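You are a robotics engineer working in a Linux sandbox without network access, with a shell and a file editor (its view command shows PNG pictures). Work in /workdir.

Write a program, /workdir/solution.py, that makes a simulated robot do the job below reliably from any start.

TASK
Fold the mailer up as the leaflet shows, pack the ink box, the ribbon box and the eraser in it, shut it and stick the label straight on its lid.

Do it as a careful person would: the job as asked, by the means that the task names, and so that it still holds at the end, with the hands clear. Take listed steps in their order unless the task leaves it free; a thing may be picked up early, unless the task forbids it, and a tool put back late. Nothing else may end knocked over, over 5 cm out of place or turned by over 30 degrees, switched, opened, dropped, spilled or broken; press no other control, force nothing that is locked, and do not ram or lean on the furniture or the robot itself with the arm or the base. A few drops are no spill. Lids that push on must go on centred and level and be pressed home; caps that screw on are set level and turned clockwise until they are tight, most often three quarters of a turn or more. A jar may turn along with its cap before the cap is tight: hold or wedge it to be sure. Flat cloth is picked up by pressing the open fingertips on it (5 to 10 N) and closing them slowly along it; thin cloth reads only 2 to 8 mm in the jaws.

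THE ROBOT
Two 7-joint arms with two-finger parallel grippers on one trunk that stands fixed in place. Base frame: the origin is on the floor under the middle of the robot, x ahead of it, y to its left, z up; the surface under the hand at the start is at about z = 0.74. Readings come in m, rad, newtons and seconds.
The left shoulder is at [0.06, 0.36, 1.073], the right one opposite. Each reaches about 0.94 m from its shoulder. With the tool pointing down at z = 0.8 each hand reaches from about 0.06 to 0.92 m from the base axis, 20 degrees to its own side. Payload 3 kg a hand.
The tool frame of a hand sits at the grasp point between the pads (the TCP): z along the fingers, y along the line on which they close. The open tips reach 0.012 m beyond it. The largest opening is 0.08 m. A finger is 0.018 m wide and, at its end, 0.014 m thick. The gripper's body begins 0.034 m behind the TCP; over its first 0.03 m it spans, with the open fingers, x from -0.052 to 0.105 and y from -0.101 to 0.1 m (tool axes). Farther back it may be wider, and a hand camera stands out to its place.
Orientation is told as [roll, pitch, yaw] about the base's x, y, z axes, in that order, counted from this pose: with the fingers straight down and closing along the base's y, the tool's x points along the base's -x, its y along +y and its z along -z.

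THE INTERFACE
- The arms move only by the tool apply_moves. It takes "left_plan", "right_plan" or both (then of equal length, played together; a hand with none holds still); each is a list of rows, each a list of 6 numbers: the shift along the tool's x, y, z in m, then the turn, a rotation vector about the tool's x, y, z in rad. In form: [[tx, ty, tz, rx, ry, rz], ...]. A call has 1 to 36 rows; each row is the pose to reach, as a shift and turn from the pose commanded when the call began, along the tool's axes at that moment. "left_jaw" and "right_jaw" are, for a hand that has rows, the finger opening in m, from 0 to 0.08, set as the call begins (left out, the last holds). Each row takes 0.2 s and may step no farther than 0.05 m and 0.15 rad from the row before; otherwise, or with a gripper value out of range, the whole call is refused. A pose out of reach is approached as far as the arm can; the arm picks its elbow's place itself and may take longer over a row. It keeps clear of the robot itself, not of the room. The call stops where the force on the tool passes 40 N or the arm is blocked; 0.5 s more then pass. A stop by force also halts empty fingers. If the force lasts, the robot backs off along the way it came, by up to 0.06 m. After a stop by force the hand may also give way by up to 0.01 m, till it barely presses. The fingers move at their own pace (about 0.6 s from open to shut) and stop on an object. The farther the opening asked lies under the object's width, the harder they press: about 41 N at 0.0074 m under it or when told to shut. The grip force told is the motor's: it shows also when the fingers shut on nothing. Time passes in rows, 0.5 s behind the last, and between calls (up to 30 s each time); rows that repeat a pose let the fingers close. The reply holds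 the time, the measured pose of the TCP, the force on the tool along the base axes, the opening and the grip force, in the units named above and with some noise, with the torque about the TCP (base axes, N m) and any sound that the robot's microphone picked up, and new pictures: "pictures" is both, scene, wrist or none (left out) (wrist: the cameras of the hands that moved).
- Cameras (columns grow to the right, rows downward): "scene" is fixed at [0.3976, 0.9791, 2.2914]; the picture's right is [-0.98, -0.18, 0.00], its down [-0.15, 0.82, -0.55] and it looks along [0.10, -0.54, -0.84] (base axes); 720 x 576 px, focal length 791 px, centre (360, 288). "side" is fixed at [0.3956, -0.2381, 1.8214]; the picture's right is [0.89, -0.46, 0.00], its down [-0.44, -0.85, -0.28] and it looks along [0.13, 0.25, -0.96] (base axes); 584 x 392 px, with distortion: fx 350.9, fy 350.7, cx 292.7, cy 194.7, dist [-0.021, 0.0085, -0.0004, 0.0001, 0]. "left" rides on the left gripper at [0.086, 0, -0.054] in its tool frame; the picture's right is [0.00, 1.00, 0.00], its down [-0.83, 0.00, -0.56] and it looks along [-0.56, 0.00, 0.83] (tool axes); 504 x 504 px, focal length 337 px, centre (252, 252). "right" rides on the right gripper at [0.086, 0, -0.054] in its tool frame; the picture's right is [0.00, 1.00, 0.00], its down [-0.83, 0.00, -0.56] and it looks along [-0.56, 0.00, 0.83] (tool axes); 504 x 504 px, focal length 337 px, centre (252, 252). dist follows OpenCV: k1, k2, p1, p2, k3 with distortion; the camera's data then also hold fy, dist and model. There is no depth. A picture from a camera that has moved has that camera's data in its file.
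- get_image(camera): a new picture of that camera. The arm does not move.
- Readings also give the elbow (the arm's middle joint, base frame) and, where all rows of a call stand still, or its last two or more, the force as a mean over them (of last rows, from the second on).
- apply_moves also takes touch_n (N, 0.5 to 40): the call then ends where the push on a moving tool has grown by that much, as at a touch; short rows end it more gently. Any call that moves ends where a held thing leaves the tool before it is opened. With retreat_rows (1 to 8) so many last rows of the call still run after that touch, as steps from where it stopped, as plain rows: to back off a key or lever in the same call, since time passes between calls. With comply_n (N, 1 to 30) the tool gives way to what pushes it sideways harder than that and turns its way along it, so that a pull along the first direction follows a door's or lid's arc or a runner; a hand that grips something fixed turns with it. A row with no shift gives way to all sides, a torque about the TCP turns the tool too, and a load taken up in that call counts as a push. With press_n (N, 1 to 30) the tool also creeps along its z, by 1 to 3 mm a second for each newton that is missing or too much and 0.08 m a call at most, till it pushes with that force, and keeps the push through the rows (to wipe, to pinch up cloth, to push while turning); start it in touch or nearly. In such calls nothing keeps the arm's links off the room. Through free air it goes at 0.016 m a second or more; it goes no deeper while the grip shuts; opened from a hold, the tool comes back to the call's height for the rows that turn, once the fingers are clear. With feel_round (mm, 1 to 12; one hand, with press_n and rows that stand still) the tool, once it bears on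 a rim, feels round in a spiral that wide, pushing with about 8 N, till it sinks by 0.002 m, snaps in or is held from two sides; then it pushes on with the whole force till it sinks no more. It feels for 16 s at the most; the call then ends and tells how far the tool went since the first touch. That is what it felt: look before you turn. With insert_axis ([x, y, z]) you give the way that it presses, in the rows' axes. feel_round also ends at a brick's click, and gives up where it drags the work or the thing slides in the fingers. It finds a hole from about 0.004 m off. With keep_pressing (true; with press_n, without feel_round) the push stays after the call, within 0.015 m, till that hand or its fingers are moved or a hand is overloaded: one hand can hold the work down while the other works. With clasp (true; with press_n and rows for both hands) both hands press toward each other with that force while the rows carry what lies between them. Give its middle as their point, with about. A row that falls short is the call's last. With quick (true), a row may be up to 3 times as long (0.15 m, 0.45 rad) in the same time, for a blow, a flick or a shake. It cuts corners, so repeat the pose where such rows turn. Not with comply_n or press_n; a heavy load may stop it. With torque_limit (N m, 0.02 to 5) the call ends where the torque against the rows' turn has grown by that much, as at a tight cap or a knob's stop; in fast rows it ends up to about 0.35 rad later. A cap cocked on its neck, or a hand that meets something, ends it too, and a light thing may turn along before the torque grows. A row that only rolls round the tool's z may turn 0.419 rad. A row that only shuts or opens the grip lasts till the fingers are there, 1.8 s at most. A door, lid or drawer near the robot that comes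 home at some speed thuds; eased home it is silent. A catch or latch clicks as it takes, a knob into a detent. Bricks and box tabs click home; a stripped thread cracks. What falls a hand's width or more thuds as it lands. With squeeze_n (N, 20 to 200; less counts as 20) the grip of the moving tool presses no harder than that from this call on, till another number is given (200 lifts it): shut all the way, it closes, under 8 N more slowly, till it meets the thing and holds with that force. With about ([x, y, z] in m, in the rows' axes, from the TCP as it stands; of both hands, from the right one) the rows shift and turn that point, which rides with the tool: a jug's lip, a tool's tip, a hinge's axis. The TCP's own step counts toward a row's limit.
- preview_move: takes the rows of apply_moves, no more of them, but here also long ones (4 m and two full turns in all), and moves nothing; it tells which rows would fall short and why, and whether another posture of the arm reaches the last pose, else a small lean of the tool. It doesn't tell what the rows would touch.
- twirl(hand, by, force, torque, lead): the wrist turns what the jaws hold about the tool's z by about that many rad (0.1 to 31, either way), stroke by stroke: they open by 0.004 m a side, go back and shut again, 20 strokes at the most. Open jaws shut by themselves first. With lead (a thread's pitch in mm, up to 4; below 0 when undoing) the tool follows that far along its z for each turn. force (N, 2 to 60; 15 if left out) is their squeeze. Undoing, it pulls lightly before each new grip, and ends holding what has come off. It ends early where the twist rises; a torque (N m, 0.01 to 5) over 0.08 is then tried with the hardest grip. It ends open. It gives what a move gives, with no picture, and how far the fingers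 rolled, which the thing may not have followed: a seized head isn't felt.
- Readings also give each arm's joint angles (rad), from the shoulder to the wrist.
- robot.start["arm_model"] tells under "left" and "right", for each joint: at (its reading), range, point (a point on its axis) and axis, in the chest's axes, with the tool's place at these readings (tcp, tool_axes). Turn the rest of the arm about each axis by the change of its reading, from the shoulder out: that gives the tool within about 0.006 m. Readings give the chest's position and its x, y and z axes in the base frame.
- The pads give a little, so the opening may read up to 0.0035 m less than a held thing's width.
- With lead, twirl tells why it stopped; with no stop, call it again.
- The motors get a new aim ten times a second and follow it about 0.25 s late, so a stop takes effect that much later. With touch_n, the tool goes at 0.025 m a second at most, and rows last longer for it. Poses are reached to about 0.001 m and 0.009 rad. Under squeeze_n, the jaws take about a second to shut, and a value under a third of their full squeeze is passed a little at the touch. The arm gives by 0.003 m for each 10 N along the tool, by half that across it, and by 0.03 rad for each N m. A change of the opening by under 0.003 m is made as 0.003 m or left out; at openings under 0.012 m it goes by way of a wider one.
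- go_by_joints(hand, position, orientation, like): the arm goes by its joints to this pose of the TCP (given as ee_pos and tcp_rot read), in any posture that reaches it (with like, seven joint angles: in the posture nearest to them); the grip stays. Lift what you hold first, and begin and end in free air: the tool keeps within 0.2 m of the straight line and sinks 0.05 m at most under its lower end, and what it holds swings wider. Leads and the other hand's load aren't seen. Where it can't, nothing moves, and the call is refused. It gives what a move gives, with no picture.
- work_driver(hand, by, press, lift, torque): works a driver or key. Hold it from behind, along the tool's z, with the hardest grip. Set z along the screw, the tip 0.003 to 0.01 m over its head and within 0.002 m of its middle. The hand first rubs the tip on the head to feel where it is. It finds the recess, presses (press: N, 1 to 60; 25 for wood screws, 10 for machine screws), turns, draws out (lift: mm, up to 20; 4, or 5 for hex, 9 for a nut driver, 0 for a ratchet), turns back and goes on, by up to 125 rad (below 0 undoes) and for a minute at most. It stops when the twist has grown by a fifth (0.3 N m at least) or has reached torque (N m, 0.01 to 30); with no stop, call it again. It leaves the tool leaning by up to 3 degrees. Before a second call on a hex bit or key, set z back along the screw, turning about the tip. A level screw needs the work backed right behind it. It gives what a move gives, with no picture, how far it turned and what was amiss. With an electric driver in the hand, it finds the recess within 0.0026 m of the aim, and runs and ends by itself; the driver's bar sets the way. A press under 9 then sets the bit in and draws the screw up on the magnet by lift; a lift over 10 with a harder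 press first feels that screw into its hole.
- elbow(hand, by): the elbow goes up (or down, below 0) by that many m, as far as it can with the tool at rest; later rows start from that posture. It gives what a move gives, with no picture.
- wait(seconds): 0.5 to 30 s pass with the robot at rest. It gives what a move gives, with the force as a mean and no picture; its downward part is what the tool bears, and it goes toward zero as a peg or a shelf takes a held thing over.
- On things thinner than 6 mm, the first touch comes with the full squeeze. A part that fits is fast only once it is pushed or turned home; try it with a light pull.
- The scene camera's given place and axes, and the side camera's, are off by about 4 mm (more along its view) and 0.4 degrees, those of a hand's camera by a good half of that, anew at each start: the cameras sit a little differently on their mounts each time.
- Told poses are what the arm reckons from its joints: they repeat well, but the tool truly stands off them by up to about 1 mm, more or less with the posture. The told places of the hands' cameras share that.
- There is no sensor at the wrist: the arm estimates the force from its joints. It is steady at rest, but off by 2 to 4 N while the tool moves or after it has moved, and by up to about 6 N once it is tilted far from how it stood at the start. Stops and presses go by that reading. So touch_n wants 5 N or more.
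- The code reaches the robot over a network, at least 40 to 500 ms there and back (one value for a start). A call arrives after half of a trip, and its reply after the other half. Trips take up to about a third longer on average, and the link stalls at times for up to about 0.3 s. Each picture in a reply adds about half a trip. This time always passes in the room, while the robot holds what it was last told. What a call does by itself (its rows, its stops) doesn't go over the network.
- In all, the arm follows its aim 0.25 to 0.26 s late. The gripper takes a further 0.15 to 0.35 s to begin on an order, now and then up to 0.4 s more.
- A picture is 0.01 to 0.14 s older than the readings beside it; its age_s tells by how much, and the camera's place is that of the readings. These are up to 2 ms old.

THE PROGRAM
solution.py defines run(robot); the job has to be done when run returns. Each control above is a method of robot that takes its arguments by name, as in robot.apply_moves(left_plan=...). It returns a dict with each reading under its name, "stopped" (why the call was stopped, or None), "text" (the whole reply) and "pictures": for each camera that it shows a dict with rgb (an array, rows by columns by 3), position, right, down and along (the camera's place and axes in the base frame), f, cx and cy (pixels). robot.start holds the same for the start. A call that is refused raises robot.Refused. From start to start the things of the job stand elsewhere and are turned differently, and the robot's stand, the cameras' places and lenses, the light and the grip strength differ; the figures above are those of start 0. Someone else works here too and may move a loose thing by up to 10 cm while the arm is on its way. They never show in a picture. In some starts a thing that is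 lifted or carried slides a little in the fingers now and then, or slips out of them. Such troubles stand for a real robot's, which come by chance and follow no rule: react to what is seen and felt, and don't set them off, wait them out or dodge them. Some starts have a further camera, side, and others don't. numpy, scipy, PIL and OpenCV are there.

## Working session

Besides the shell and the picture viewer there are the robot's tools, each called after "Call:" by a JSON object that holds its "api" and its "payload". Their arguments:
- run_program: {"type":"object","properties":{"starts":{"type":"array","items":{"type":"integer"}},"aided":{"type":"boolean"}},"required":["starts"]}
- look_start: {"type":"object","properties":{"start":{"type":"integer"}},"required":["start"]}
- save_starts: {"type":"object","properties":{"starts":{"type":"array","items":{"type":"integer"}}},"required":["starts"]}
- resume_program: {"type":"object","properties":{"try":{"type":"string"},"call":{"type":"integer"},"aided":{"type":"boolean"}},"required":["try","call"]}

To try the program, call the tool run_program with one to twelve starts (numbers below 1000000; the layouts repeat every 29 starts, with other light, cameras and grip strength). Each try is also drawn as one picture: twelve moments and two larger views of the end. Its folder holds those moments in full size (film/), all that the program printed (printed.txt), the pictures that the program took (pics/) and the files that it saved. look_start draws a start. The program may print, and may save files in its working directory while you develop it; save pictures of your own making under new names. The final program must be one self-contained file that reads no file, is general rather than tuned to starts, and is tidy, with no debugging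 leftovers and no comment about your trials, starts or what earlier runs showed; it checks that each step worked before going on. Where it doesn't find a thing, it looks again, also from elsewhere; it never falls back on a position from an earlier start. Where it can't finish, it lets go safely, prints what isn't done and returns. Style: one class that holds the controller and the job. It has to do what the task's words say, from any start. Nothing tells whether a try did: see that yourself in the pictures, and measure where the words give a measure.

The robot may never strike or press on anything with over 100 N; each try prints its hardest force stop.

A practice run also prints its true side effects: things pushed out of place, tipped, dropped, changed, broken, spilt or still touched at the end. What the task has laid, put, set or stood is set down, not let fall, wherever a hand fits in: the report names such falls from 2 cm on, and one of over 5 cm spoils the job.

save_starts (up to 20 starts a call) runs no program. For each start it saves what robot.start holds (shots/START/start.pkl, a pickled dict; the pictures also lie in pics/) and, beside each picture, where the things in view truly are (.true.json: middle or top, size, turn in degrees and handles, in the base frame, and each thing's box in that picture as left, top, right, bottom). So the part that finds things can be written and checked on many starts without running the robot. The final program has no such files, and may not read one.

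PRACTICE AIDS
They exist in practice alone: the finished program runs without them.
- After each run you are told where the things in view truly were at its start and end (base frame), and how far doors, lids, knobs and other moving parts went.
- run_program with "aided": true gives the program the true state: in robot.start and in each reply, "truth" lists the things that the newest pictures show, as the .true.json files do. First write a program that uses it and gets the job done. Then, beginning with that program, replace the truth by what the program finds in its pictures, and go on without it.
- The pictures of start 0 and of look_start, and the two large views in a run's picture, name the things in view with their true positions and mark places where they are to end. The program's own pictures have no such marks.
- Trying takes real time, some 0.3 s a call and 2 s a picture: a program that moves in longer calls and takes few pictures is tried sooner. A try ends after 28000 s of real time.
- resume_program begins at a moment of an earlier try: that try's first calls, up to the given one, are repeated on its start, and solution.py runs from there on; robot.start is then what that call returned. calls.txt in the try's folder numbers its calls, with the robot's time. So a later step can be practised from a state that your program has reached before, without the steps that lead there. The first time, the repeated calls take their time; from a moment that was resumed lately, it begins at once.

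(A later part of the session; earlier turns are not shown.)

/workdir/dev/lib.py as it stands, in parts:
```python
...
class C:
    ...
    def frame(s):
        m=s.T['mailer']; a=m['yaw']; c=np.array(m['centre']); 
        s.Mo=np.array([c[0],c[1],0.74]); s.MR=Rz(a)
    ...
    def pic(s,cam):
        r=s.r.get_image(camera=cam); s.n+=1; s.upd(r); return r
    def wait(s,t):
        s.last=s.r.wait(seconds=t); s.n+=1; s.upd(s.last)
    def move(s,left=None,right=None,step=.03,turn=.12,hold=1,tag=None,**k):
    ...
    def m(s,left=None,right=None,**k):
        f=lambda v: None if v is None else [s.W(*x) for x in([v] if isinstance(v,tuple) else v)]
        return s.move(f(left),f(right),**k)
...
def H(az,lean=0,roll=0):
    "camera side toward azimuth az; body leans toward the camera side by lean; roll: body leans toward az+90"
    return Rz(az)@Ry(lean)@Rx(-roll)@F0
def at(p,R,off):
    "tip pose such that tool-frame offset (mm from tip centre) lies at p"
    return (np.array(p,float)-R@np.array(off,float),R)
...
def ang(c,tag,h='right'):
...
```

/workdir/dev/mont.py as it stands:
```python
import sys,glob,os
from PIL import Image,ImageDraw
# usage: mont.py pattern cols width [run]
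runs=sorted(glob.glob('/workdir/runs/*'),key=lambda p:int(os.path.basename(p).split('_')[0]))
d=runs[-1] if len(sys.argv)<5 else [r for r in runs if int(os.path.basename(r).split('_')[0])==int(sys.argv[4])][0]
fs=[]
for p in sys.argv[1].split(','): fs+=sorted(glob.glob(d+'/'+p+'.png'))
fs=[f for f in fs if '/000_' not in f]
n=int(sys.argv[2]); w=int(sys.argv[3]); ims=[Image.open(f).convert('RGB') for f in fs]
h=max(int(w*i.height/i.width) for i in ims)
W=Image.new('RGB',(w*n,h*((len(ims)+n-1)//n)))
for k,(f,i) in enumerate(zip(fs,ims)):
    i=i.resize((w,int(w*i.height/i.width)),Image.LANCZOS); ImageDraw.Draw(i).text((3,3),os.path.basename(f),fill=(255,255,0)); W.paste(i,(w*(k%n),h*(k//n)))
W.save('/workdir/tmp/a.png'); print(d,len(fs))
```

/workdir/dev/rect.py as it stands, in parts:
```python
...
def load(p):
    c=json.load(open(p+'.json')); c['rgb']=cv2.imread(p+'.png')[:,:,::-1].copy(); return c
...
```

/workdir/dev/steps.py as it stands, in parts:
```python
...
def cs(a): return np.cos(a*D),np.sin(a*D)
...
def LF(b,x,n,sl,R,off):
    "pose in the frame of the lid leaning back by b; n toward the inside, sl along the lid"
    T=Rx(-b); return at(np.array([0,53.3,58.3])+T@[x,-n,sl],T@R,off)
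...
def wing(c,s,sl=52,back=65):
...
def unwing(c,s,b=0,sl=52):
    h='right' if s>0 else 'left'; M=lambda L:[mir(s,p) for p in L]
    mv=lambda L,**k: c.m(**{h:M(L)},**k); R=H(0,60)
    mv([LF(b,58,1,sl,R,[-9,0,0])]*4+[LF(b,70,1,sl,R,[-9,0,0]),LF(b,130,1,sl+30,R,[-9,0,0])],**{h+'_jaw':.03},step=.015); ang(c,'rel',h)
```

```bash
cd /workdir; ls runs/067_start16 runs/067_start16/film; cat runs/067_start16/printed.txt | cut -c1-220; python3 dev/mont.py 'film/11*,film/08*' 2 700 67; ls shots/16 shots/16/pics
```

```text
runs/067_start16:
calls.txt
film
film.png
log.txt
printed.txt
q.txt
solution.py
states.pkl

runs/067_start16/film:
00_418s.png
01_418s.png
02_418s.png
03_443s.png
04_443s.png
05_443s.png
06_443s.png
07_443s.png
08_443s.png
09_459s.png
10_459s.png
11_459s.png
state 423.5 423.5
[1] behind [-97 153 102] [ 1 -2 -1] M(0,2,2 y-85 t0) B=89 F=90 Lbe=89 Ri=90 Ro=90 Rt=90 lid=-36 tuck=-1  q -0.1 0.8 -1.8 ez 1.14
[2] stop [-97  91 102] [ 2 -1 -1] M(-1,0,2 y-84 t0) B=91 F=90 Lbe=89 Lo=90 Lt=88 Lw=6 Ri=90 Ro=90 Rt=90 lid=-11  q -0.1 0.7 -1.8 ez 1.16
[3] 80 [-80  52 102] [ 0 -3 -1] M(1,3,2 y-85 t0) B~91 F=90 Lbe=89 Li=91 Lo=90 Lt=88 Lw=85 Ri=90 Ro=90 Rt=90 lid=-14  q -0.1 0.6 -1.8 ez 1.17
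[4] 110 [-69  52 102] [-1 -2 -1] M(0,3,2 y-85 t0) B~91 F=90 Lbe=89 Li=91 Lo=90 Lt=88 Lw=101 Ri=90 Ro=90 Rt=90 lid=-18  q -0.1 0.6 -1.8 ez 1.16
[5] in [-63  43 101] [-1  0  1] M(1,2,3 y-85 t1) B~91 F=91 Lbe=89 Li=91 Lo=90 Lt=88 Lw=134 Ri=90 Ro=90 Rt=90 lid=-5  q -0.0 -0.1 -1.6 ez 1.16
[6] flat 5.1 [-63  52 102] [-2 -3  3] M(0,2,3 y-85 t1) B~91 F=90 Lbe=89 Li=92 Lo=90 Lt=88 Lw=172 Ri=90 Ro=90 Rt=90 lid=-2  q -0.0 -0.0 -1.6 ez 1.16
[8] behind [ 14 102 196] [0 1 0] M(5,8,3 y-81 t2) B=91 Lbe=89 Lfe=89 Li=92 Lo=90 Lt=88 Lw=172 lid=-4 tuck=-1  q -0.4 0.9 -0.8 ez 1.33
[9] 90 [ 14  48 161] [1 4 8] M(-1,4,3 y-86 t1) B=91 Lbe=89 Lfe=89 Li=92 Lo=90 Lt=88 Lw=172 lid=4 tuck=85  q -0.4 0.8 -0.7 ez 1.34
[10] 110 [ 14  47 150] [1 2 5] M(1,4,3 y-83 t1) B=91 Lbe=89 Lfe=89 Li=92 Lo=90 Lt=88 Lw=172 tuck=112  q -0.5 0.8 -0.7 ez 1.34
[11] down [ 14  42 137] [1 4 7] M(2,6,3 y-83 t1) B=91 Lbe=89 Lfe=89 Li=92 Lo=90 Lt=88 Lw=172 lid=1 tuck=132  q -0.5 0.7 -0.7 ez 1.33
(left the tool)
[13] flat 16.4 [ 15  47 133] [0 2 2] M(2,4,3 y-83 t1) B=91 Lbe=89 Lfe=89 Li=92 Lo=90 Lt=88 Lw=172 tuck=153  q -0.5 0.7 -0.7 ez 1.33
[14] rel [ 15  43 218] [-1  1 -2] M(4,7,3 y-81 t1) B=91 F=90 Lbe=89 Lfe=89 Li=92 Lo=90 Lt=88 Lw=172 lid=-2 tuck=86  q -0.3 0.9 -0.8 ez 1.36
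[15] !! [150 103 109] [-2 -2  4] M(4,7,3 y-81 t1) B=91 Lbe=89 Lfe=89 Li=92 Lo=90 Lt=88 Lw=172 lid=-2 tuck=86 STOP in row 15 (right hand): the force on the tool passed its limit at 40 N (the readings are fro q 0.3 1.0 -2.
/workdir/runs/067_start16 2
shots/16:
pics
start.pkl

shots/16/pics:
000_left.json
000_left.png
000_left.true.json
000_right.json
000_right.png
000_right.true.json
000_scene.json
000_scene.png
000_scene.true.json
000_side.json
000_side.png
000_side.true.json
```

View /workdir/tmp/a.png

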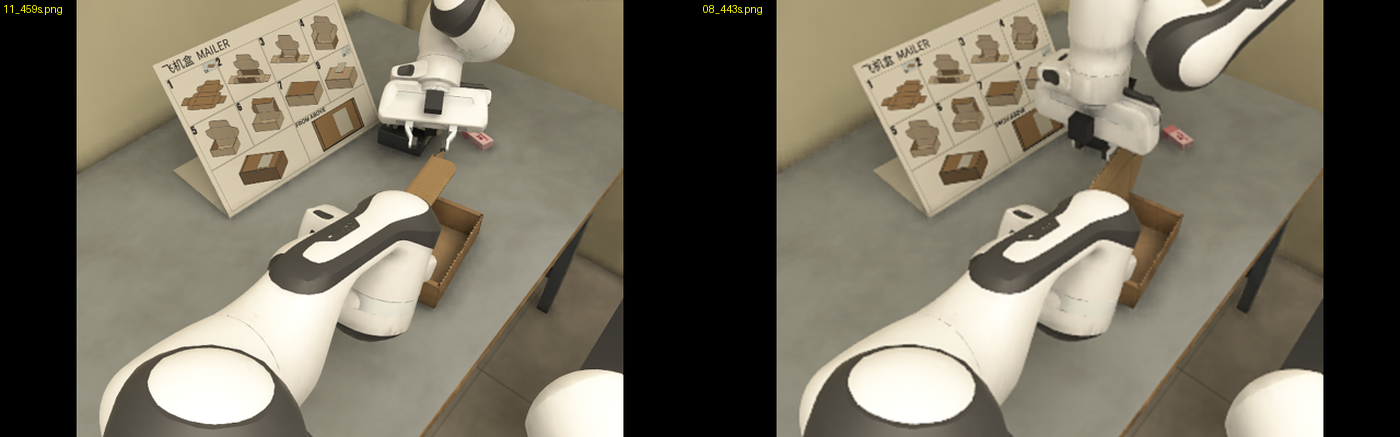

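```bash
cd /workdir; cat > solution.py <<'E'
import sys; sys.path.insert(0,'/workdir/dev')
from steps import *
def run(robot):
    c=C(robot); c.load(67)
    p,R=c.cmd['left']; d=c.MR@[-.08,0,0]
    c.move(left=(p+d,R),step=.008,hold=2); c.Mo=c.Mo+d; ang(c,'moved','left')
    wing(c,1,back=15)
    # lid forward with both pinches
    R=H(0,60)
    c.m(right=[LF(0,58,1,52,R,[-9,0,0])]*4+[LF(0,70,1,52,R,[-9,0,0]),LF(0,130,1,82,R,[-9,0,0])],right_jaw=.03,step=.015); ang(c,'rel')
    c.pic('scene')
E
```

```text
(no output)
```

Call:
{"api": "resume_program", "payload": {"try": "067_start16", "call": 203, "aided": true}}

```text
start 16: the program ran to its end; ended at 474 s after 9 calls; force stops 0; side effects: mo box lid is still touched; mo box left dust is still touched; picture: runs/068_start16/film.png
truly, at the start (base frame, m): mailer middle [0.454, -0.014, 0.741], turned -85.0 degrees; ink box middle [0.584, 0.256, 0.749], turned -146.0 degrees; mailer inside top [0.458, -0.014, 0.743], turned -85.0 degrees; ribbon box middle [0.611, 0.391, 0.748], turned 67.0 degrees; eraser middle [0.57, -0.343, 0.748], turned -16.0 degrees; label middle [0.652, -0.262, 0.799], turned -79.0 degrees; label feeder middle [0.689, -0.254, 0.775], turned -79.0 degrees; mailer right lid wing middle [0.621, -0.103, 0.741], turned to 0.0 degrees (shut 90.0, open 0.0); mailer right back ear middle [0.542, -0.12, 0.741], turned to 0.0 degrees (shut 90.0, open 0.0); mailer right inner wall middle [0.469, -0.198, 0.741], turned to -0.0 degrees (shut 90.0, open 0.0); mailer left lid wing middle [0.604, 0.101, 0.741], turned to 0.0 degrees (shut 90.0, open 0.0); mailer right wall top middle [0.467, -0.168, 0.741], turned to -0.0 degrees (shut 90.0, open 0.0); leaflet middle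 [0.882, -0.057, 0.873], turned -95.0 degrees; mailer left back ear middle [0.523, 0.104, 0.741], turned to 0.0 degrees (shut 90.0, open 0.0); mailer right outer wall middle [0.464, -0.136, 0.741], turned to -0.0 degrees (shut 90.0, open 0.0); mailer left inner wall middle [0.439, 0.17, 0.741], turned to -0.0 degrees (shut 90.0, open 0.0)
truly, at the end (base frame, m): mailer middle [0.454, 0.078, 0.743], turned -81.0 degrees; ink box middle [0.584, 0.256, 0.749], turned -146.0 degrees; mailer inside top [0.458, 0.079, 0.744], turned -81.0 degrees; ribbon box middle [0.611, 0.391, 0.748], turned 67.0 degrees; eraser middle [0.57, -0.343, 0.748], turned -16.0 degrees; label middle [0.652, -0.262, 0.799], turned -79.0 degrees; mailer left lid wing middle [0.49, 0.146, 0.852], turned to 172.0 degrees (shut 90.0, open 0.0); mailer right lid wing middle [0.495, 0.001, 0.852], turned to 89.0 degrees (shut 90.0, open 0.0); mailer left wall top middle [0.438, 0.167, 0.8], turned to 87.6 degrees (shut 90.0, open 0.0); mailer lid middle [0.503, 0.086, 0.851], turned to -3.0 degrees (shut 90.0, open 0.0); mailer left back ear middle [0.467, 0.171, 0.77], turned to 89.4 degrees (shut 90.0, open 0.0); mailer left inner wall middle [0.439, 0.163, 0.772], turned to 91.7 degrees (shut 90.0, open 0.0); mailer left outer wall middle [0.438, 0.17, 0.772], turned to 89.5 degrees (shut 90.0, open 0.0); mailer tuck flap middle [0.479, 0.082, 0.903], turned to 86.0 degrees (shut 90.0, open 0.0); mailer right wall top middle [0.466, -0.011, 0.8], turned to 89.4 degrees (shut 90.0, open 0.0); mailer back wall middle [0.503, 0.086, 0.773], turned to 90.8 degrees (shut 90.0, open 0.0)
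truly, parts that move: mailer right lid wing turns from 90 (shut) to 0 (open) degrees: 0 at the start, 0 to 169.1 on the way, 89 at the end; mailer right back ear turns from 90 (shut) to 0 (open) degrees: 0 at the start, 0 to 0 on the way, 0 at the end; mailer right inner wall turns from 90 (shut) to 0 (open) degrees: -0 at the start, -0 to 89.9 on the way, 89.9 at the end; mailer left lid wing turns from 90 (shut) to 0 (open) degrees: 0 at the start, 0 to 172 on the way, 172 at the end; mailer right wall top turns from 90 (shut) to 0 (open) degrees: -0 at the start, -0 to 89.8 on the way, 89.4 at the end; mailer left back ear turns from 90 (shut) to 0 (open) degrees: 0 at the start, 0 to 90 on the way, 89.4 at the end; mailer right outer wall turns from 90 (shut) to 0 (open) degrees: -0 at the start, -0 to 89.5 on the way, 89.5 at the end; mailer left inner wall turns from 90 (shut) to 0 (open) degrees: -0 at the start, -0 to 99.6 on the way, 91.7 at the end
state 455.8 455.8
[1] moved [-62  52 102] [ 2 -3  2] M(5,7,3 y-81 t1) B=91 Lbe=89 Lfe=89 Li=92 Lo=90 Lt=88 Lw=172 lid=-2 tuck=86  q -0.1 0.1 -1.7 ez 1.17
[2] behind [ 97 103 103] [ 1 -1  0] M(5,7,3 y-81 t1) B=91 Lbe=89 Li=92 Lo=90 Lt=88 Lw=172 Rt=89 Rw=1 lid=-2 tuck=86  q 0.2 0.9 -2.0 ez 1.19
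[3] stop [ 97  92 103] [4 1 1] M(4,4,3 y-83 t1) B=91 Lbe=89 Li=92 Lo=90 Lt=88 Lw=172 Rt=89 Rw=4 lid=-3 tuck=86  q 0.3 0.8 -2.0 ez 1.19
[4] 80 [ 82  53 102] [8 1 1] M(-4,-4,3 y-89 t1) B~92 Lbe=89 Li=92 Lo=90 Lt=88 Lw=172 Ri=90 Rt=89 Rw=67 lid=-4 tuck=86  q 0.3 0.7 -2.0 ez 1.2
[5] 110 [ 69  52 102] [5 0 0] M(4,6,3 y-83 t2) B~92 Lbe=89 Li=92 Lo=90 Lt=88 Lw=172 Ri=90 Ro=90 Rt=89 Rw=113 lid=-3  q 0.3 0.7 -2.0 ez 1.2
[6] in [ 64  42 103] [ 6  1 -1] M(3,4,3 y-84 t2) B~92 Lbe=89 Li=92 Lt=88 Lw=172 Ri=90 Ro=90 Rt=89 Rw=138 lid=-3 tuck=86  q 0.5 0.1 -2.0 ez 1.18
[7] flat 8.2 [ 63  52 103] [4 1 0] M(4,4,3 y-84 t2) B~92 Lbe=89 Li=92 Lo=90 Lt=88 Lw=172 Ri=90 Rt=89 Rw=169 lid=-3 tuck=86  q 0.5 0.1 -2.0 ez 1.18
[8] rel [135  51 132] [1 0 0] M(6,8,3 y-81 t2) B=91 Lbe=89 Li=92 Lo=90 Lt=88 Lw=172 Rt=89 Rw=89 lid=-3 tuck=86  q 0.5 0.3 -2.0 ez 1.22
```

```bash
cd /workdir
tail -3 runs/068_start16/calls.txt | cut -c1-150; cat > solution.py <<'E'
import sys; sys.path.insert(0,'/workdir/dev')
from steps import *
def run(robot):
    c=C(robot); c.load(68)
    c.m(right=[([200,50,200],H(0,20))])
    unwing(c,-1)
    c.m(left=[([-200,0,180],H(180,15))],pictures='both'); c.frame(); ang(c,'free','left')
    R=H(0); x=45
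    A=lambda y,z,g=80: ([x,y-g/2,z],R)
    c.m(right=[([150,20,200],R),A(66,190),A(66,125)],right_jaw=.08); ang(c,'over')
    P=lambda b,sl: A(53.3-sl*cs(b)[1]+1.5*cs(b)[0],58.3+sl*cs(b)[0]+1.5*cs(b)[1])
    for B in((0,10,20),(25,30),(35,40),(45,50),(55,58),(61,64),(67,70),(74,)):
        L=[]
        for b in B:
            sl=min(np.interp(b,[40,50,60,74],[42,32,24,18]),100-44/cs(b)[0]) if b<40 else np.interp(b,[40,50,60,74],[42,32,24,18])
            L.append(P(b,sl))
        c.m(right=L,step=.005); ang(c,b)
    c.pic('scene')
    c.m(left=[([-60,-15,130],H(180,10)),([-60,-15,82],H(180,10))],left_jaw=0)
    c.m(left=[([-60,-15,70],H(180,10))],step=.003); ang(c,'L','left')
    c.m(right=[A(25,75),A(25,130),([150,0,150],R)]); ang(c,'R up')
    for z in(65,62,59,56):
        c.m(left=[([-60,-22,z],H(180,10))],step=.002,hold=2); ang(c,z,'left')
    c.m(left=[([-60,-22,z],H(180,10)) for z in(62,70,90,130)],step=.005,hold=2); ang(c,'up','left')
    c.wait(3); ang(c,'w','left'); c.pic('scene')
E
```

```text
210 470.4 s apply_moves
211 473.6 s apply_moves
212 473.7 s get_image
```

Call:
{"api": "resume_program", "payload": {"try": "068_start16", "call": 211, "aided": true}}

```text
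start 16: the program ran to its end; ended at 484 s after 4 calls; force stops 1, the hardest at 44 N; side effects: none; picture: runs/069_start16/film.png
truly, at the start (base frame, m): mailer middle [0.454, -0.014, 0.741], turned -85.0 degrees; ink box middle [0.584, 0.256, 0.749], turned -146.0 degrees; mailer inside top [0.458, -0.014, 0.743], turned -85.0 degrees; ribbon box middle [0.611, 0.391, 0.748], turned 67.0 degrees; eraser middle [0.57, -0.343, 0.748], turned -16.0 degrees; label middle [0.652, -0.262, 0.799], turned -79.0 degrees; label feeder middle [0.689, -0.254, 0.775], turned -79.0 degrees; mailer right lid wing middle [0.621, -0.103, 0.741], turned to 0.0 degrees (shut 90.0, open 0.0); mailer right back ear middle [0.542, -0.12, 0.741], turned to 0.0 degrees (shut 90.0, open 0.0); mailer right inner wall middle [0.469, -0.198, 0.741], turned to -0.0 degrees (shut 90.0, open 0.0); mailer left lid wing middle [0.604, 0.101, 0.741], turned to 0.0 degrees (shut 90.0, open 0.0); mailer right wall top middle [0.467, -0.168, 0.741], turned to -0.0 degrees (shut 90.0, open 0.0); leaflet middle [0.882, -0.057, 0.873], turned -95.0 degrees; mailer left back ear middle [0.523, 0.104, 0.741], turned to 0.0 degrees (shut 90.0, open 0.0); mailer right outer wall middle [0.464, -0.136, 0.741], turned to -0.0 degrees (shut 90.0, open 0.0); mailer left inner wall middle [0.439, 0.17, 0.741], turned to -0.0 degrees (shut 90.0, open 0.0)
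truly, at the end (base frame, m): mailer middle [0.448, 0.075, 0.741], turned -82.0 degrees; ink box middle [0.584, 0.256, 0.749], turned -146.0 degrees; mailer inside top [0.452, 0.076, 0.743], turned -82.0 degrees; ribbon box middle [0.611, 0.391, 0.748], turned 67.0 degrees; eraser middle [0.57, -0.343, 0.748], turned -16.0 degrees; label middle [0.652, -0.262, 0.799], turned -79.0 degrees; mailer tuck flap middle [0.502, 0.083, 0.903], turned to 85.9 degrees (shut 90.0, open 0.0); mailer right lid wing middle [0.504, 0.0, 0.853], turned to 88.9 degrees (shut 90.0, open 0.0); mailer lid middle [0.511, 0.085, 0.846], turned to -17.8 degrees (shut 90.0, open 0.0); mailer right wall top middle [0.461, -0.014, 0.799], turned to 89.3 degrees (shut 90.0, open 0.0); mailer left lid wing middle [0.481, 0.158, 0.852], turned to 103.5 degrees (shut 90.0, open 0.0); mailer back wall middle [0.498, 0.083, 0.77], turned to 91.3 degrees (shut 90.0, open 0.0); mailer right inner wall middle [0.46, -0.01, 0.771], turned to 90.0 degrees (shut 90.0, open 0.0); mailer right outer wall middle [0.461, -0.017, 0.77], turned to 89.5 degrees (shut 90.0, open 0.0); mailer right front ear middle [0.432, -0.018, 0.769], turned to 89.4 degrees (shut 90.0, open 0.0); mailer front wall middle [0.397, 0.068, 0.77], turned to 90.0 degrees (shut 90.0, open 0.0)
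truly, parts that move: mailer right lid wing turns from 90 (shut) to 0 (open) degrees: 0 at the start, 0 to 169.1 on the way, 88.9 at the end; mailer right back ear turns from 90 (shut) to 0 (open) degrees: 0 at the start, 0 to 0 on the way, 0 at the end; mailer right inner wall turns from 90 (shut) to 0 (open) degrees: -0 at the start, -0 to 90 on the way, 90 at the end; mailer left lid wing turns from 90 (shut) to 0 (open) degrees: 0 at the start, 0 to 172 on the way, 103.5 at the end; mailer right wall top turns from 90 (shut) to 0 (open) degrees: -0 at the start, -0 to 89.4 on the way, 89.3 at the end; mailer left back ear turns from 90 (shut) to 0 (open) degrees: 0 at the start, 0 to 0 on the way, 0 at the end; mailer right outer wall turns from 90 (shut) to 0 (open) degrees: -0 at the start, -0 to 89.5 on the way, 89.5 at the end; mailer left inner wall turns from 90 (shut) to 0 (open) degrees: -0 at the start, -0 to 91.7 on the way, 91.7 at the end
state 473.6 473.6
[2] rel [-134   53  132] [ 1 -3  1] M(9,10,1 y-82 t0) B=91 Lfe=89 Li=92 Lo=90 Lt=88 Lw=104 Rt=89 Rw=89 lid=-9 tuck=86  q -0.1 0.3 -1.7 ez 1.19
[3] free [-209   -1  179] [ 0 -1  1] M(0,0,1 y-82 t0) Lfe=89 Li=92 Lo=90 Lt=88 Lw=104 Ri=90 Ro=90 Rt=89 Rw=89 tuck=86  q -0.3 0.6 -1.2 ez 1.37
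[4] !! [ 44  37 152] [ 1  0 -2] M(-1,-8,1 y-82 t0) B=91 F=90 Lw=104 Rfe=89 Ri=90 Ro=90 Rt=89 Rw=89 lid=-18 tuck=86 STOP in row 11 (right hand): the force on the tool passed its limit at 44 N (the readings are fro q -0.6 0.8 -0.6 ez 1.33
```

```bash
cd /workdir; python3 - <<'E'
s=open('solution.py').read()
s=s.replace("""    c.m(right=[([200,50,200],H(0,20))])
    unwing(c,-1)
    c.m(left=[([-200,0,180],H(180,15))],pictures='both'); c.frame(); ang(c,'free','left')
""","    c.frame()\n").replace("load(68)","load(69)").replace("A(66,190),A(66,125)]","A(100,190),A(100,125),A(66,125)]")
open('solution.py','w').write(s)
E
```

```text
(no output)
```

Call:
{"api": "resume_program", "payload": {"try": "069_start16", "call": 214, "aided": true}}

```text
start 16: the program ran to its end; ended at 498 s after 11 calls; force stops 1, the hardest at 41 N; side effects: mo box lid is still touched; mo box flap is still touched; picture: runs/070_start16/film.png
truly, at the start (base frame, m): mailer middle [0.454, -0.014, 0.741], turned -85.0 degrees; ink box middle [0.584, 0.256, 0.749], turned -146.0 degrees; mailer inside top [0.458, -0.014, 0.743], turned -85.0 degrees; ribbon box middle [0.611, 0.391, 0.748], turned 67.0 degrees; eraser middle [0.57, -0.343, 0.748], turned -16.0 degrees; label middle [0.652, -0.262, 0.799], turned -79.0 degrees; label feeder middle [0.689, -0.254, 0.775], turned -79.0 degrees; mailer right lid wing middle [0.621, -0.103, 0.741], turned to 0.0 degrees (shut 90.0, open 0.0); mailer right back ear middle [0.542, -0.12, 0.741], turned to 0.0 degrees (shut 90.0, open 0.0); mailer right inner wall middle [0.469, -0.198, 0.741], turned to -0.0 degrees (shut 90.0, open 0.0); mailer left lid wing middle [0.604, 0.101, 0.741], turned to 0.0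 degrees (shut 90.0, open 0.0); mailer right wall top middle [0.467, -0.168, 0.741], turned to -0.0 degrees (shut 90.0, open 0.0); leaflet middle [0.882, -0.057, 0.873], turned -95.0 degrees; mailer left back ear middle [0.523, 0.104, 0.741], turned to 0.0 degrees (shut 90.0, open 0.0); mailer right outer wall middle [0.464, -0.136, 0.741], turned to -0.0 degrees (shut 90.0, open 0.0); mailer left inner wall middle [0.439, 0.17, 0.741], turned to -0.0 degrees (shut 90.0, open 0.0)
truly, at the end (base frame, m): mailer middle [0.468, 0.078, 0.762], turned -91.0 degrees; ink box middle [0.584, 0.256, 0.749], turned -146.0 degrees; mailer inside top [0.472, 0.078, 0.761], turned -91.0 degrees; ribbon box middle [0.611, 0.391, 0.748], turned 67.0 degrees; eraser middle [0.57, -0.343, 0.748], turned -16.0 degrees; label middle [0.652, -0.262, 0.799], turned -79.0 degrees; mailer right lid wing middle [0.486, -0.005, 0.811], turned to 88.8 degrees (shut 90.0, open 0.0); mailer right wall top middle [0.49, -0.013, 0.814], turned to 89.0 degrees (shut 90.0, open 0.0); mailer tuck flap middle [0.447, 0.078, 0.841], turned to 89.5 degrees (shut 90.0, open 0.0); mailer right front ear middle [0.452, -0.012, 0.797], turned to 89.4 degrees (shut 90.0, open 0.0); mailer lid middle [0.501, 0.078, 0.827], turned to 72.3 degrees (shut 90.0, open 0.0); mailer right inner wall middle [0.479, -0.009, 0.789], turned to 90.3 degrees (shut 90.0, open 0.0); mailer front wall middle [0.432, 0.078, 0.808], turned to 91.3 degrees (shut 90.0, open 0.0); mailer right outer wall middle [0.478, -0.016, 0.788], turned to 89.5 degrees (shut 90.0, open 0.0); mailer left lid wing middle [0.488, 0.155, 0.812], turned to 103.3 degrees (shut 90.0, open 0.0); mailer left wall top middle [0.491, 0.168, 0.814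], turned to 87.2 degrees (shut 90.0, open 0.0)
truly, parts that move: mailer right lid wing turns from 90 (shut) to 0 (open) degrees: 0 at the start, 0 to 89 on the way, 88.8 at the end; mailer right back ear turns from 90 (shut) to 0 (open) degrees: 0 at the start, 0 to 0 on the way, 0 at the end; mailer right inner wall turns from 90 (shut) to 0 (open) degrees: -0 at the start, -0 to 90.3 on the way, 90.3 at the end; mailer left lid wing turns from 90 (shut) to 0 (open) degrees: 0 at the start, 0 to 172 on the way, 103.3 at the end; mailer right wall top turns from 90 (shut) to 0 (open) degrees: -0 at the start, -0 to 89.4 on the way, 89 at the end; mailer left back ear turns from 90 (shut) to 0 (open) degrees: 0 at the start, 0 to 0 on the way, 0 at the end; mailer right outer wall turns from 90 (shut) to 0 (open) degrees: -0 at the start, -0 to 89.5 on the way, 89.5 at the end; mailer left inner wall turns from 90 (shut) to 0 (open) degrees: -0 at the start, -0 to -0 on the way, -0 at the end
state 481.0 481.0
[1] over [ 45  26 124] [ 1  1 -2] M(-1,20,1 y-82 t0) B=91 F=90 Lw=103 Rfe=89 Ri=90 Ro=90 Rt=89 Rw=89 lid=6 tuck=86  q -0.6 0.8 -0.6 ez 1.31
[2] 20 [ 45   1 100] [-1  2  2] M(-1,13,1 y-84 t0) B=91 F=90 Lw=103 Rfe=89 Ri=90 Ro=90 Rt=89 Rw=89 lid=29 tuck=86  q -0.6 0.7 -0.5 ez 1.31
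[3] 30 [44 -6 97] [0 0 3] M(-1,8,1 y-85 t0) B=91 F=90 Lw=103 Rfe=89 Ri=90 Ro=90 Rt=89 Rw=89 lid=32 tuck=86  q -0.6 0.7 -0.5 ez 1.31
[4] 40 [ 45 -13  93] [0 1 4] M(-2,3,1 y-86 t0) B=91 F=90 Lw=103 Rfe=89 Ri=90 Ro=90 Rt=89 Rw=89 lid=36 tuck=86  q -0.6 0.6 -0.5 ez 1.32
[5] 50 [44 -8 89] [ 5 -2 22] M(-1,4,7 y-86 t6) B=91 F=90 Lw=103 Rfe=89 Ri=90 Ro=90 Rt=89 Rw=89 lid=45 tuck=85  q -0.7 0.6 -0.5 ez 1.31
[6] 58 [45 -2 86] [ 7  2 28] M(-1,5,13 y-86 t13) B=91 F=90 Lw=103 Rfe=89 Ri=90 Ro=90 Rt=89 Rw=89 lid=54 tuck=85  q -0.7 0.6 -0.4 ez 1.31
[7] 64 [44  0 85] [ 7  4 30] M(-2,5,15 y-86 t16) B=91 F=90 Lw=103 Rfe=89 Ri=90 Ro=90 Rt=89 Rw=89 lid=58 tuck=84  q -0.7 0.6 -0.4 ez 1.31
[8] 70 [44  3 83] [ 6  8 30] M(-2,6,18 y-86 t19) B=91 F=90 Lw=103 Rfe=89 Ri=90 Ro=90 Rt=89 Rw=89 lid=62 tuck=84  q -0.7 0.6 -0.4 ez 1.31
[9] 74 [44  5 81] [ 5 10 30] M(-2,7,21 y-86 t22) B=91 F=90 Lw=103 Rfe=89 Ri=90 Ro=90 Rt=89 Rw=89 lid=65 tuck=84  q -0.7 0.6 -0.4 ez 1.31
[11] !! [-57 -13 109] [ 0 -4  4] M(-1,12,22 y-90 t24) B~61 F=91 Lt=87 Lw=103 Rfe=89 Ri=90 Ro=90 Rt=89 Rw=89 lid=72 tuck=90 STOP in row 9 (left hand): the force on the tool passed its limit at 41 N (the readings are from  q 0.6 0.3 -1.4 ez 1.38
```

```bash
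cd /workdir; cat >> dev/steps.py <<'E'
def Vpose(b,t,lam,x=30):
    "palm on the lid's corner, rear tip on the lid, front finger on the tuck"
    Cn=np.array([x,53.3-101.2*cs(b)[1]+1.5*cs(b)[0],58.3+101.2*cs(b)[0]+1.5*cs(b)[1]])
    a=44*np.tan((b-lam)*D); k=180-t-(b-lam); o=min(51*cs(k)[1],44*np.tan(k*D))+3
    R=H(0,0,-lam)
    return at(Cn,R,[0,(a-o)/2,-44]),a+o
E
python3 - <<'E'
import sys; sys.path.insert(0,'/workdir/dev')
from steps import *
print(H(0,0,-20).round(2))
for b,t,l in((0,140,0),(20,140,10),(40,135,20),(55,130,20),(64,128,20)): p,g=Vpose(b,t,l); print(b,p[0].round(),round(g))
E
cat > solution.py <<'E'
import sys; sys.path.insert(0,'/workdir/dev')
from steps import *
def run(robot):
    c=C(robot); c.load(68); R=H(0); x=30; g=40; bk=[0,g/2+14,0]
    c.m(right=[([200,50,200],H(0,20)),([x,45,200],R),([x,42,170],R),([x,42,135],R),([x,42,122],R)],right_jaw=.034,step=.01); ang(c,'V')
    unwing(c,-1)
    c.m(left=[([-200,0,180],H(180,15))]); ang(c,'free')
    for b,t,l in((10,140,6),(20,140,12),(30,138,18),(40,135,20),(48,132,20),(55,130,20),(60,129,20),(64,128,20)):
        p,g=Vpose(b,t,l); c.m(right=[p],step=.004,turn=.05,hold=2,right_jaw=round(g)/1000); ang(c,f'{b} {t} g{g:.0f}')
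    c.pic('scene')
    c.m(left=[([-65,0,150],H(180,15)),([-65,0,100],H(180,15))],left_jaw=0)
    c.m(left=[([-65,0,90],H(180,15))],step=.003); ang(c,'L','left')
    p,Rr=c.cmd['right']; c.move(right=[(p-Rr[:,2]*.03,Rr),(p-Rr[:,2]*.03+[0,0,.04],Rr)],step=.005); c.m(right=([170,-20,170],R)); ang(c,'R up')
    for z in(80,70,64,61,58,55):
        c.m(left=[([-65,-10,z],H(180,15))],step=.002,hold=2); ang(c,z,'left')
    c.m(left=[([-65,-10,z],H(180,15)) for z in(62,70,90,130)],step=.005,hold=2); ang(c,'up','left')
    c.wait(3); ang(c,'w','left'); c.pic('scene')
E
```

```text
[[ 1.    0.    0.  ]
 [ 0.   -0.94  0.34]
 [ 0.   -0.34 -0.94]]
0 [ 30.  37. 116.] 36
20 [ 30.  18. 109.] 36
40 [30.  1. 94.] 40
55 [30. -6. 79.] 46
64 [30. -6. 68.] 52
```

Call:
{"api": "resume_program", "payload": {"try": "068_start16", "call": 211, "aided": true}}

```text
start 16: the program ran to its end; ended at 482 s after 1 calls; force stops 1, the hardest at 43 N; side effects: mo box lid is still touched; mo box flap is still touched; mo box left dust is still touched; picture: runs/071_start16/film.png
truly, at the start (base frame, m): mailer middle [0.454, -0.014, 0.741], turned -85.0 degrees; ink box middle [0.584, 0.256, 0.749], turned -146.0 degrees; mailer inside top [0.458, -0.014, 0.743], turned -85.0 degrees; ribbon box middle [0.611, 0.391, 0.748], turned 67.0 degrees; eraser middle [0.57, -0.343, 0.748], turned -16.0 degrees; label middle [0.652, -0.262, 0.799], turned -79.0 degrees; label feeder middle [0.689, -0.254, 0.775], turned -79.0 degrees; mailer right lid wing middle [0.621, -0.103, 0.741], turned to 0.0 degrees (shut 90.0, open 0.0); mailer right back ear middle [0.542, -0.12, 0.741], turned to 0.0 degrees (shut 90.0, open 0.0); mailer right inner wall middle [0.469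, -0.198, 0.741], turned to -0.0 degrees (shut 90.0, open 0.0); mailer left lid wing middle [0.604, 0.101, 0.741], turned to 0.0 degrees (shut 90.0, open 0.0); mailer right wall top middle [0.467, -0.168, 0.741], turned to -0.0 degrees (shut 90.0, open 0.0); leaflet middle [0.882, -0.057, 0.873], turned -95.0 degrees; mailer left back ear middle [0.523, 0.104, 0.741], turned to 0.0 degrees (shut 90.0, open 0.0); mailer right outer wall middle [0.464, -0.136, 0.741], turned to -0.0 degrees (shut 90.0, open 0.0); mailer left inner wall middle [0.439, 0.17, 0.741], turned to -0.0 degrees (shut 90.0, open 0.0)
truly, at the end (base frame, m): mailer middle [0.453, 0.079, 0.742], turned -80.0 degrees; ink box middle [0.584, 0.256, 0.749], turned -146.0 degrees; mailer inside top [0.457, 0.08, 0.743], turned -80.0 degrees; ribbon box middle [0.611, 0.391, 0.748], turned 67.0 degrees; eraser middle [0.57, -0.343, 0.748], turned -16.0 degrees; label middle [0.652, -0.262, 0.799], turned -79.0 degrees; mailer left lid wing middle [0.491, 0.148, 0.849], turned to 172.0 degrees (shut 90.0, open 0.0); mailer tuck flap middle [0.481, 0.084, 0.896], turned to 96.5 degrees (shut 90.0, open 0.0); mailer lid middle [0.504, 0.088, 0.849], turned to -2.7 degrees (shut 90.0, open 0.0); mailer left wall top middle [0.437, 0.168, 0.799], turned to 87.6 degrees (shut 90.0, open 0.0); mailer right lid wing middle [0.498, 0.003, 0.85], turned to 89.0 degrees (shut 90.0, open 0.0); mailer left inner wall middle [0.438, 0.164, 0.771], turned to 91.7 degrees (shut 90.0, open 0.0); mailer left outer wall middle [0.437, 0.171, 0.77], turned to 89.5 degrees (shut 90.0, open 0.0); mailer back wall middle [0.503, 0.088, 0.77], turned to 90.8 degrees (shut 90.0, open 0.0); mailer left front ear middle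 [0.409, 0.163, 0.769], turned to 89.4 degrees (shut 90.0, open 0.0); mailer right wall top middle [0.468, -0.01, 0.799], turned to 89.4 degrees (shut 90.0, open 0.0)
truly, parts that move: mailer right lid wing turns from 90 (shut) to 0 (open) degrees: 0 at the start, 0 to 89 on the way, 89 at the end; mailer right back ear turns from 90 (shut) to 0 (open) degrees: 0 at the start, 0 to 0 on the way, 0 at the end; mailer right inner wall turns from 90 (shut) to 0 (open) degrees: -0 at the start, -0 to 89.9 on the way, 89.9 at the end; mailer left lid wing turns from 90 (shut) to 0 (open) degrees: 0 at the start, 0 to 172 on the way, 172 at the end; mailer right wall top turns from 90 (shut) to 0 (open) degrees: -0 at the start, -0 to 89.4 on the way, 89.4 at the end; mailer left back ear turns from 90 (shut) to 0 (open) degrees: 0 at the start, 0 to 0 on the way, 0 at the end; mailer right outer wall turns from 90 (shut) to 0 (open) degrees: -0 at the start, -0 to 89.5 on the way, 89.5 at the end; mailer left inner wall turns from 90 (shut) to 0 (open) degrees: -0 at the start, -0 to 91.7 on the way, 91.7 at the end
state 473.6 473.6
[1] !! [ 27  47 158] [0 1 0] M(5,7,1 y-80 t0) B=91 F=90 Lo=90 Lt=88 Lw=172 Ri=90 Rt=89 Rw=89 lid=-3 tuck=97 STOP in row 36 (right hand): the force on the tool passed its limit at 43 N (the readings are fro q -0.5 0.8 -0.6 ez 1.32
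```

```bash
cd /workdir; python3 - <<'E'
s=open('solution.py').read()
s=s.replace("([x,45,200],R),([x,42,170],R),([x,42,135],R),([x,42,122],R)],right_jaw=.034,step=.01)","([x,58,200],R),([x,58,145],R),([x,50,135],R),([x,44,122],R)],right_jaw=.036,step=.012)")
s=s.replace("ang(c,'free')","ang(c,'free'); c.frame()")
open('solution.py','w').write(s)
E
```

```text
(no output)
```

Call:
{"api": "resume_program", "payload": {"try": "068_start16", "call": 211, "aided": true}}

```text
start 16: the program ran to its end; ended at 529 s after 26 calls; force stops 0; side effects: none; picture: runs/072_start16/film.png
truly, at the start (base frame, m): mailer middle [0.454, -0.014, 0.741], turned -85.0 degrees; ink box middle [0.584, 0.256, 0.749], turned -146.0 degrees; mailer inside top [0.458, -0.014, 0.743], turned -85.0 degrees; ribbon box middle [0.611, 0.391, 0.748], turned 67.0 degrees; eraser middle [0.57, -0.343, 0.748], turned -16.0 degrees; label middle [0.652, -0.262, 0.799], turned -79.0 degrees; label feeder middle [0.689, -0.254, 0.775], turned -79.0 degrees; mailer right lid wing middle [0.621, -0.103, 0.741], turned to 0.0 degrees (shut 90.0, open 0.0); mailer right back ear middle [0.542, -0.12, 0.741], turned to 0.0 degrees (shut 90.0, open 0.0); mailer right inner wall middle [0.469, -0.198, 0.741], turned to -0.0 degrees (shut 90.0, open 0.0); mailer left lid wing middle [0.604, 0.101, 0.741], turned to 0.0 degrees (shut 90.0, open 0.0); mailer right wall top middle [0.467, -0.168, 0.741], turned to -0.0 degrees (shut 90.0, open 0.0); leaflet middle [0.882, -0.057, 0.873], turned -95.0 degrees; mailer left back ear middle [0.523, 0.104, 0.741], turned to 0.0 degrees (shut 90.0, open 0.0); mailer right outer wall middle [0.464, -0.136, 0.741], turned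 to -0.0 degrees (shut 90.0, open 0.0); mailer left inner wall middle [0.439, 0.17, 0.741], turned to -0.0 degrees (shut 90.0, open 0.0)
truly, at the end (base frame, m): ink box middle [0.584, 0.256, 0.749], turned -146.0 degrees; ribbon box middle [0.611, 0.391, 0.748], turned 67.0 degrees; eraser middle [0.57, -0.343, 0.748], turned -16.0 degrees; label middle [0.652, -0.262, 0.799], turned -79.0 degrees; mailer left wall top middle [0.45, 0.174, 0.799], turned to 86.3 degrees (shut 90.0, open 0.0); mailer left lid wing middle [0.453, 0.161, 0.776], turned to 103.3 degrees (shut 90.0, open 0.0); mailer lid middle [0.463, 0.085, 0.796], turned to 91.4 degrees (shut 90.0, open 0.0); mailer left inner wall middle [0.45, 0.17, 0.771], turned to 93.0 degrees (shut 90.0, open 0.0); mailer left outer wall middle [0.449, 0.177, 0.77], turned to 89.5 degrees (shut 90.0, open 0.0); mailer tuck flap middle [0.414, 0.078, 0.769], turned to 88.2 degrees (shut 90.0, open 0.0); mailer front wall middle [0.411, 0.077, 0.77], turned to 89.3 degrees (shut 90.0, open 0.0); mailer back wall middle [0.513, 0.092, 0.77], turned to 91.2 degrees (shut 90.0, open 0.0); mailer right wall top middle [0.475, -0.005, 0.799], turned to 88.1 degrees (shut 90.0, open 0.0); mailer right outer wall middle [0.476, -0.008, 0.77], turned to 89.5 degrees (shut 90.0, open 0.0); mailer right lid wing middle [0.475, 0.003, 0.776], turned to 88.9 degrees (shut 90.0, open 0.0); label feeder middle [0.689, -0.254, 0.775], turned -79.0 degrees
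truly, parts that move: mailer right lid wing turns from 90 (shut) to 0 (open) degrees: 0 at the start, 0 to 89 on the way, 88.9 at the end; mailer right back ear turns from 90 (shut) to 0 (open) degrees: 0 at the start, 0 to 0 on the way, 0 at the end; mailer right inner wall turns from 90 (shut) to 0 (open) degrees: -0 at the start, -0 to 90.2 on the way, 90.2 at the end; mailer left lid wing turns from 90 (shut) to 0 (open) degrees: 0 at the start, 0 to 172 on the way, 103.3 at the end; mailer right wall top turns from 90 (shut) to 0 (open) degrees: -0 at the start, -0 to 89.4 on the way, 88.1 at the end; mailer left back ear turns from 90 (shut) to 0 (open) degrees: 0 at the start, 0 to 0 on the way, 0 at the end; mailer right outer wall turns from 90 (shut) to 0 (open) degrees: -0 at the start, -0 to 89.5 on the way, 89.5 at the end; mailer left inner wall turns from 90 (shut) to 0 (open) degrees: -0 at the start, -0 to 93 on the way, 93 at the end
0 Ro=90 Rt=89 Rw=89 lid=-1 tuck=139  q -0.1 0.3 -1.7 ez 1.19
[3] free [ 30  43 122] [1 0 2] M(5,9,1 y-84 t0) B=91 F=90 Lt=88 Lw=158 Ri=90 Ro=90 Rt=89 Rw=89 tuck=138  q -0.5 0.8 -0.6 ez 1.31
[4] 10 140 g36 [ 29  27 114] [1 1 5] M(2,-0,1 y-84 t0) B=91 F=90 Lt=88 Lw=158 Ri=90 Ro=90 Rt=89 Rw=89 lid=6 tuck=137  q -0.6 0.6 -0.5 ez 1.32
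[5] 20 140 g36 [ 30  18 109] [1 1 2] M(3,-4,1 y-84 t0) B=91 F=90 Lt=88 Lw=158 Ri=90 Ro=90 Rt=89 Rw=89 lid=12 tuck=137  q -0.8 0.5 -0.3 ez 1.32
[6] 30 138 g38 [ 30   9 104] [1 4 6] M(2,-5,1 y-84 t0) B=91 F=90 Lt=88 Lw=157 Ri=90 Ro=90 Rt=89 Rw=89 lid=20 tuck=136  q -1.0 0.4 -0.1 ez 1.33
[7] 40 135 g40 [30  2 99] [ 4  4 12] M(3,-4,1 y-84 t0) B=91 F=90 Lt=88 Lw=147 Ri=90 Ro=90 Rt=89 Rw=89 lid=26 tuck=128  q -1.1 0.4 0.0 ez 1.33
[8] 48 132 g42 [29 -3 96] [ 4  2 20] M(3,-4,2 y-84 t0) B=91 F=90 Lt=88 Lw=142 Ri=90 Ro=90 Rt=89 Rw=89 lid=31 tuck=125  q -1.1 0.4 0.1 ez 1.33
[9] 55 130 g46 [29 -5 86] [ 1  3 13] M(1,4,1 y-84 t0) B=91 F=90 Lt=87 Lw=107 Ri=90 Ro=90 Rt=89 Rw=89 lid=43 tuck=116  q -1.2 0.4 0.1 ez 1.33
[10] 60 129 g48 [29 -5 84] [ 4  0 21] M(1,4,2 y-84 t0) B=91 F=90 Lt=87 Lw=107 Ri=90 Ro=90 Rt=89 Rw=89 lid=45 tuck=116  q -1.2 0.4 0.2 ez 1.33
[11] 64 128 g52 [28 -6 77] [ 3 -2 18] M(2,6,2 y-84 t1) B=91 F=90 Lt=87 Lw=106 Ri=90 Ro=90 Rt=89 Rw=89 lid=54 tuck=116  q -1.2 0.4 0.2 ez 1.32
(left the tool)
[15] L [-65   0  90] [2 0 2]  B=90 Lo=90 Lt=86 Lw=103 Ro=90 Rt=88 Rw=89 lid=68 tuck=113  q 0.0 0.2 -1.1 ez 1.36
[17] R up [169 -22 172] [ 1  1 -1]  B=91 Lo=90 Lt=86 Lw=103 Ro=90 Rt=88 Rw=89 lid=68 tuck=103  q -0.0 0.6 -1.1 ez 1.39
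[18] 80 [-65 -10  80] [ 0 -1  2]  B=91 Lo=90 Lt=86 Lw=103 Ro=90 Rt=88 Rw=89 lid=76 tuck=101  q -0.0 0.1 -1.1 ez 1.36
[19] 70 [-65 -10  70] [ 1 -2  3]  B=91 Lo=90 Lt=86 Lw=103 Ro=90 Rt=88 Rw=89 lid=83 tuck=96  q -0.0 0.1 -1.1 ez 1.35
[20] 64 [-65 -10  64] [ 0 -3  4]  B=91 Lo=90 Lt=86 Lw=103 Ro=90 Rt=88 Rw=89 lid=87 tuck=92  q -0.1 0.1 -1.1 ez 1.35
[21] 61 [-65 -10  61] [ 0 -3  4]  B=91 Lo=90 Lt=86 Lw=103 Ro=90 Rt=88 Rw=89 lid=90 tuck=90  q -0.1 0.1 -1.1 ez 1.35
[22] 58 [-65 -10  59] [-1 -4  8]  B=91 Lo=90 Lt=86 Lw=103 Ro=90 Rt=88 Rw=89 lid=92 tuck=88  q -0.1 0.1 -1.0 ez 1.35
[23] 55 [-65 -10  59] [-3 -6 17]  B=91 Lo=90 Lt=86 Lw=103 Ro=90 Rt=88 Rw=89 lid=92 tuck=88  q -0.1 0.1 -1.0 ez 1.35
[24] up [-65 -10 130] [ 0 -1  0]  B=91 Lo=90 Lt=86 Lw=103 Ro=90 Rt=88 Rw=89 lid=91 tuck=88  q 0.2 0.3 -1.2 ez 1.38
[25] w [-65 -10 130] [ 0 -1  0]  B=91 Lo=90 Lt=86 Lw=103 Ro=90 Rt=88 Rw=89 lid=91 tuck=88  q 0.2 0.3 -1.2 ez 1.38
```

```bash
cd /workdir
python3 - <<'E'
import json,pickle
for s in (16,):
    for cam in ('right','scene'):
        t=json.load(open(f'/workdir/shots/{s}/pics/000_{cam}.true.json'))
        for o in (t if isinstance(t,list) else t.get('things',t)):
            if 'label' in o['name'] or o['name'] in('ink box','mailer','mailer inside'): print(o)
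E
python3 dev/mont.py 'pics/*scene' 2 700 72; tail -2 runs/072_start16/calls.txt
```

```text
{'name': 'mailer', 'centre': [0.454, -0.014, 0.741], 'size': [0.186, 0.103, 0.003], 'yaw': -85.0, 'tilt': 0, 'foot_top_z': [0.74, 0.743]}
{'name': 'ink box', 'centre': [0.584, 0.256, 0.749], 'size': [0.072, 0.044, 0.018], 'yaw': -146.0, 'tilt': 0, 'foot_top_z': [0.74, 0.758]}
{'name': 'mailer inside', 'top': [0.458, -0.014, 0.743], 'size': [0.142, 0.076], 'yaw': -85.0}
{'name': 'label', 'centre': [0.652, -0.262, 0.799], 'size': [0.06, 0.08, 0.0], 'yaw': -79.0, 'tilt': 0, 'foot_top_z': [0.799, 0.8], 'box': [185, 85, 274, 191]}
{'name': 'label feeder', 'centre': [0.689, -0.254, 0.775], 'size': [0.1, 0.105, 0.071], 'yaw': -79.0, 'tilt': 0, 'foot_top_z': [0.74, 0.811], 'box': [179, 106, 298, 234]}
{'name': 'mailer', 'centre': [0.454, -0.014, 0.741], 'size': [0.186, 0.103, 0.003], 'yaw': -85.0, 'tilt': 0, 'foot_top_z': [0.74, 0.743], 'box': [405, 280, 540, 402]}
{'name': 'ink box', 'centre': [0.584, 0.256, 0.749], 'size': [0.072, 0.044, 0.018], 'yaw': -146.0, 'tilt': 0, 'foot_top_z': [0.74, 0.758], 'box': [232, 391, 297, 432]}
{'name': 'mailer inside', 'top': [0.458, -0.014, 0.743], 'size': [0.142, 0.076], 'yaw': -85.0}
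{'name': 'label', 'centre': [0.652, -0.262, 0.799], 'size': [0.06, 0.08, 0.0], 'yaw': -79.0, 'tilt': 0, 'foot_top_z': [0.799, 0.8], 'box': [431, 143, 492, 178]}
{'name': 'label feeder', 'centre': [0.689, -0.254, 0.775], 'size': [0.1, 0.105, 0.071], 'yaw': -79.0, 'tilt': 0, 'foot_top_z': [0.74, 0.811], 'box': [396, 131, 473, 207]}
/workdir/runs/072_start16 2
236 528.8 s wait
237 528.9 s get_image
```

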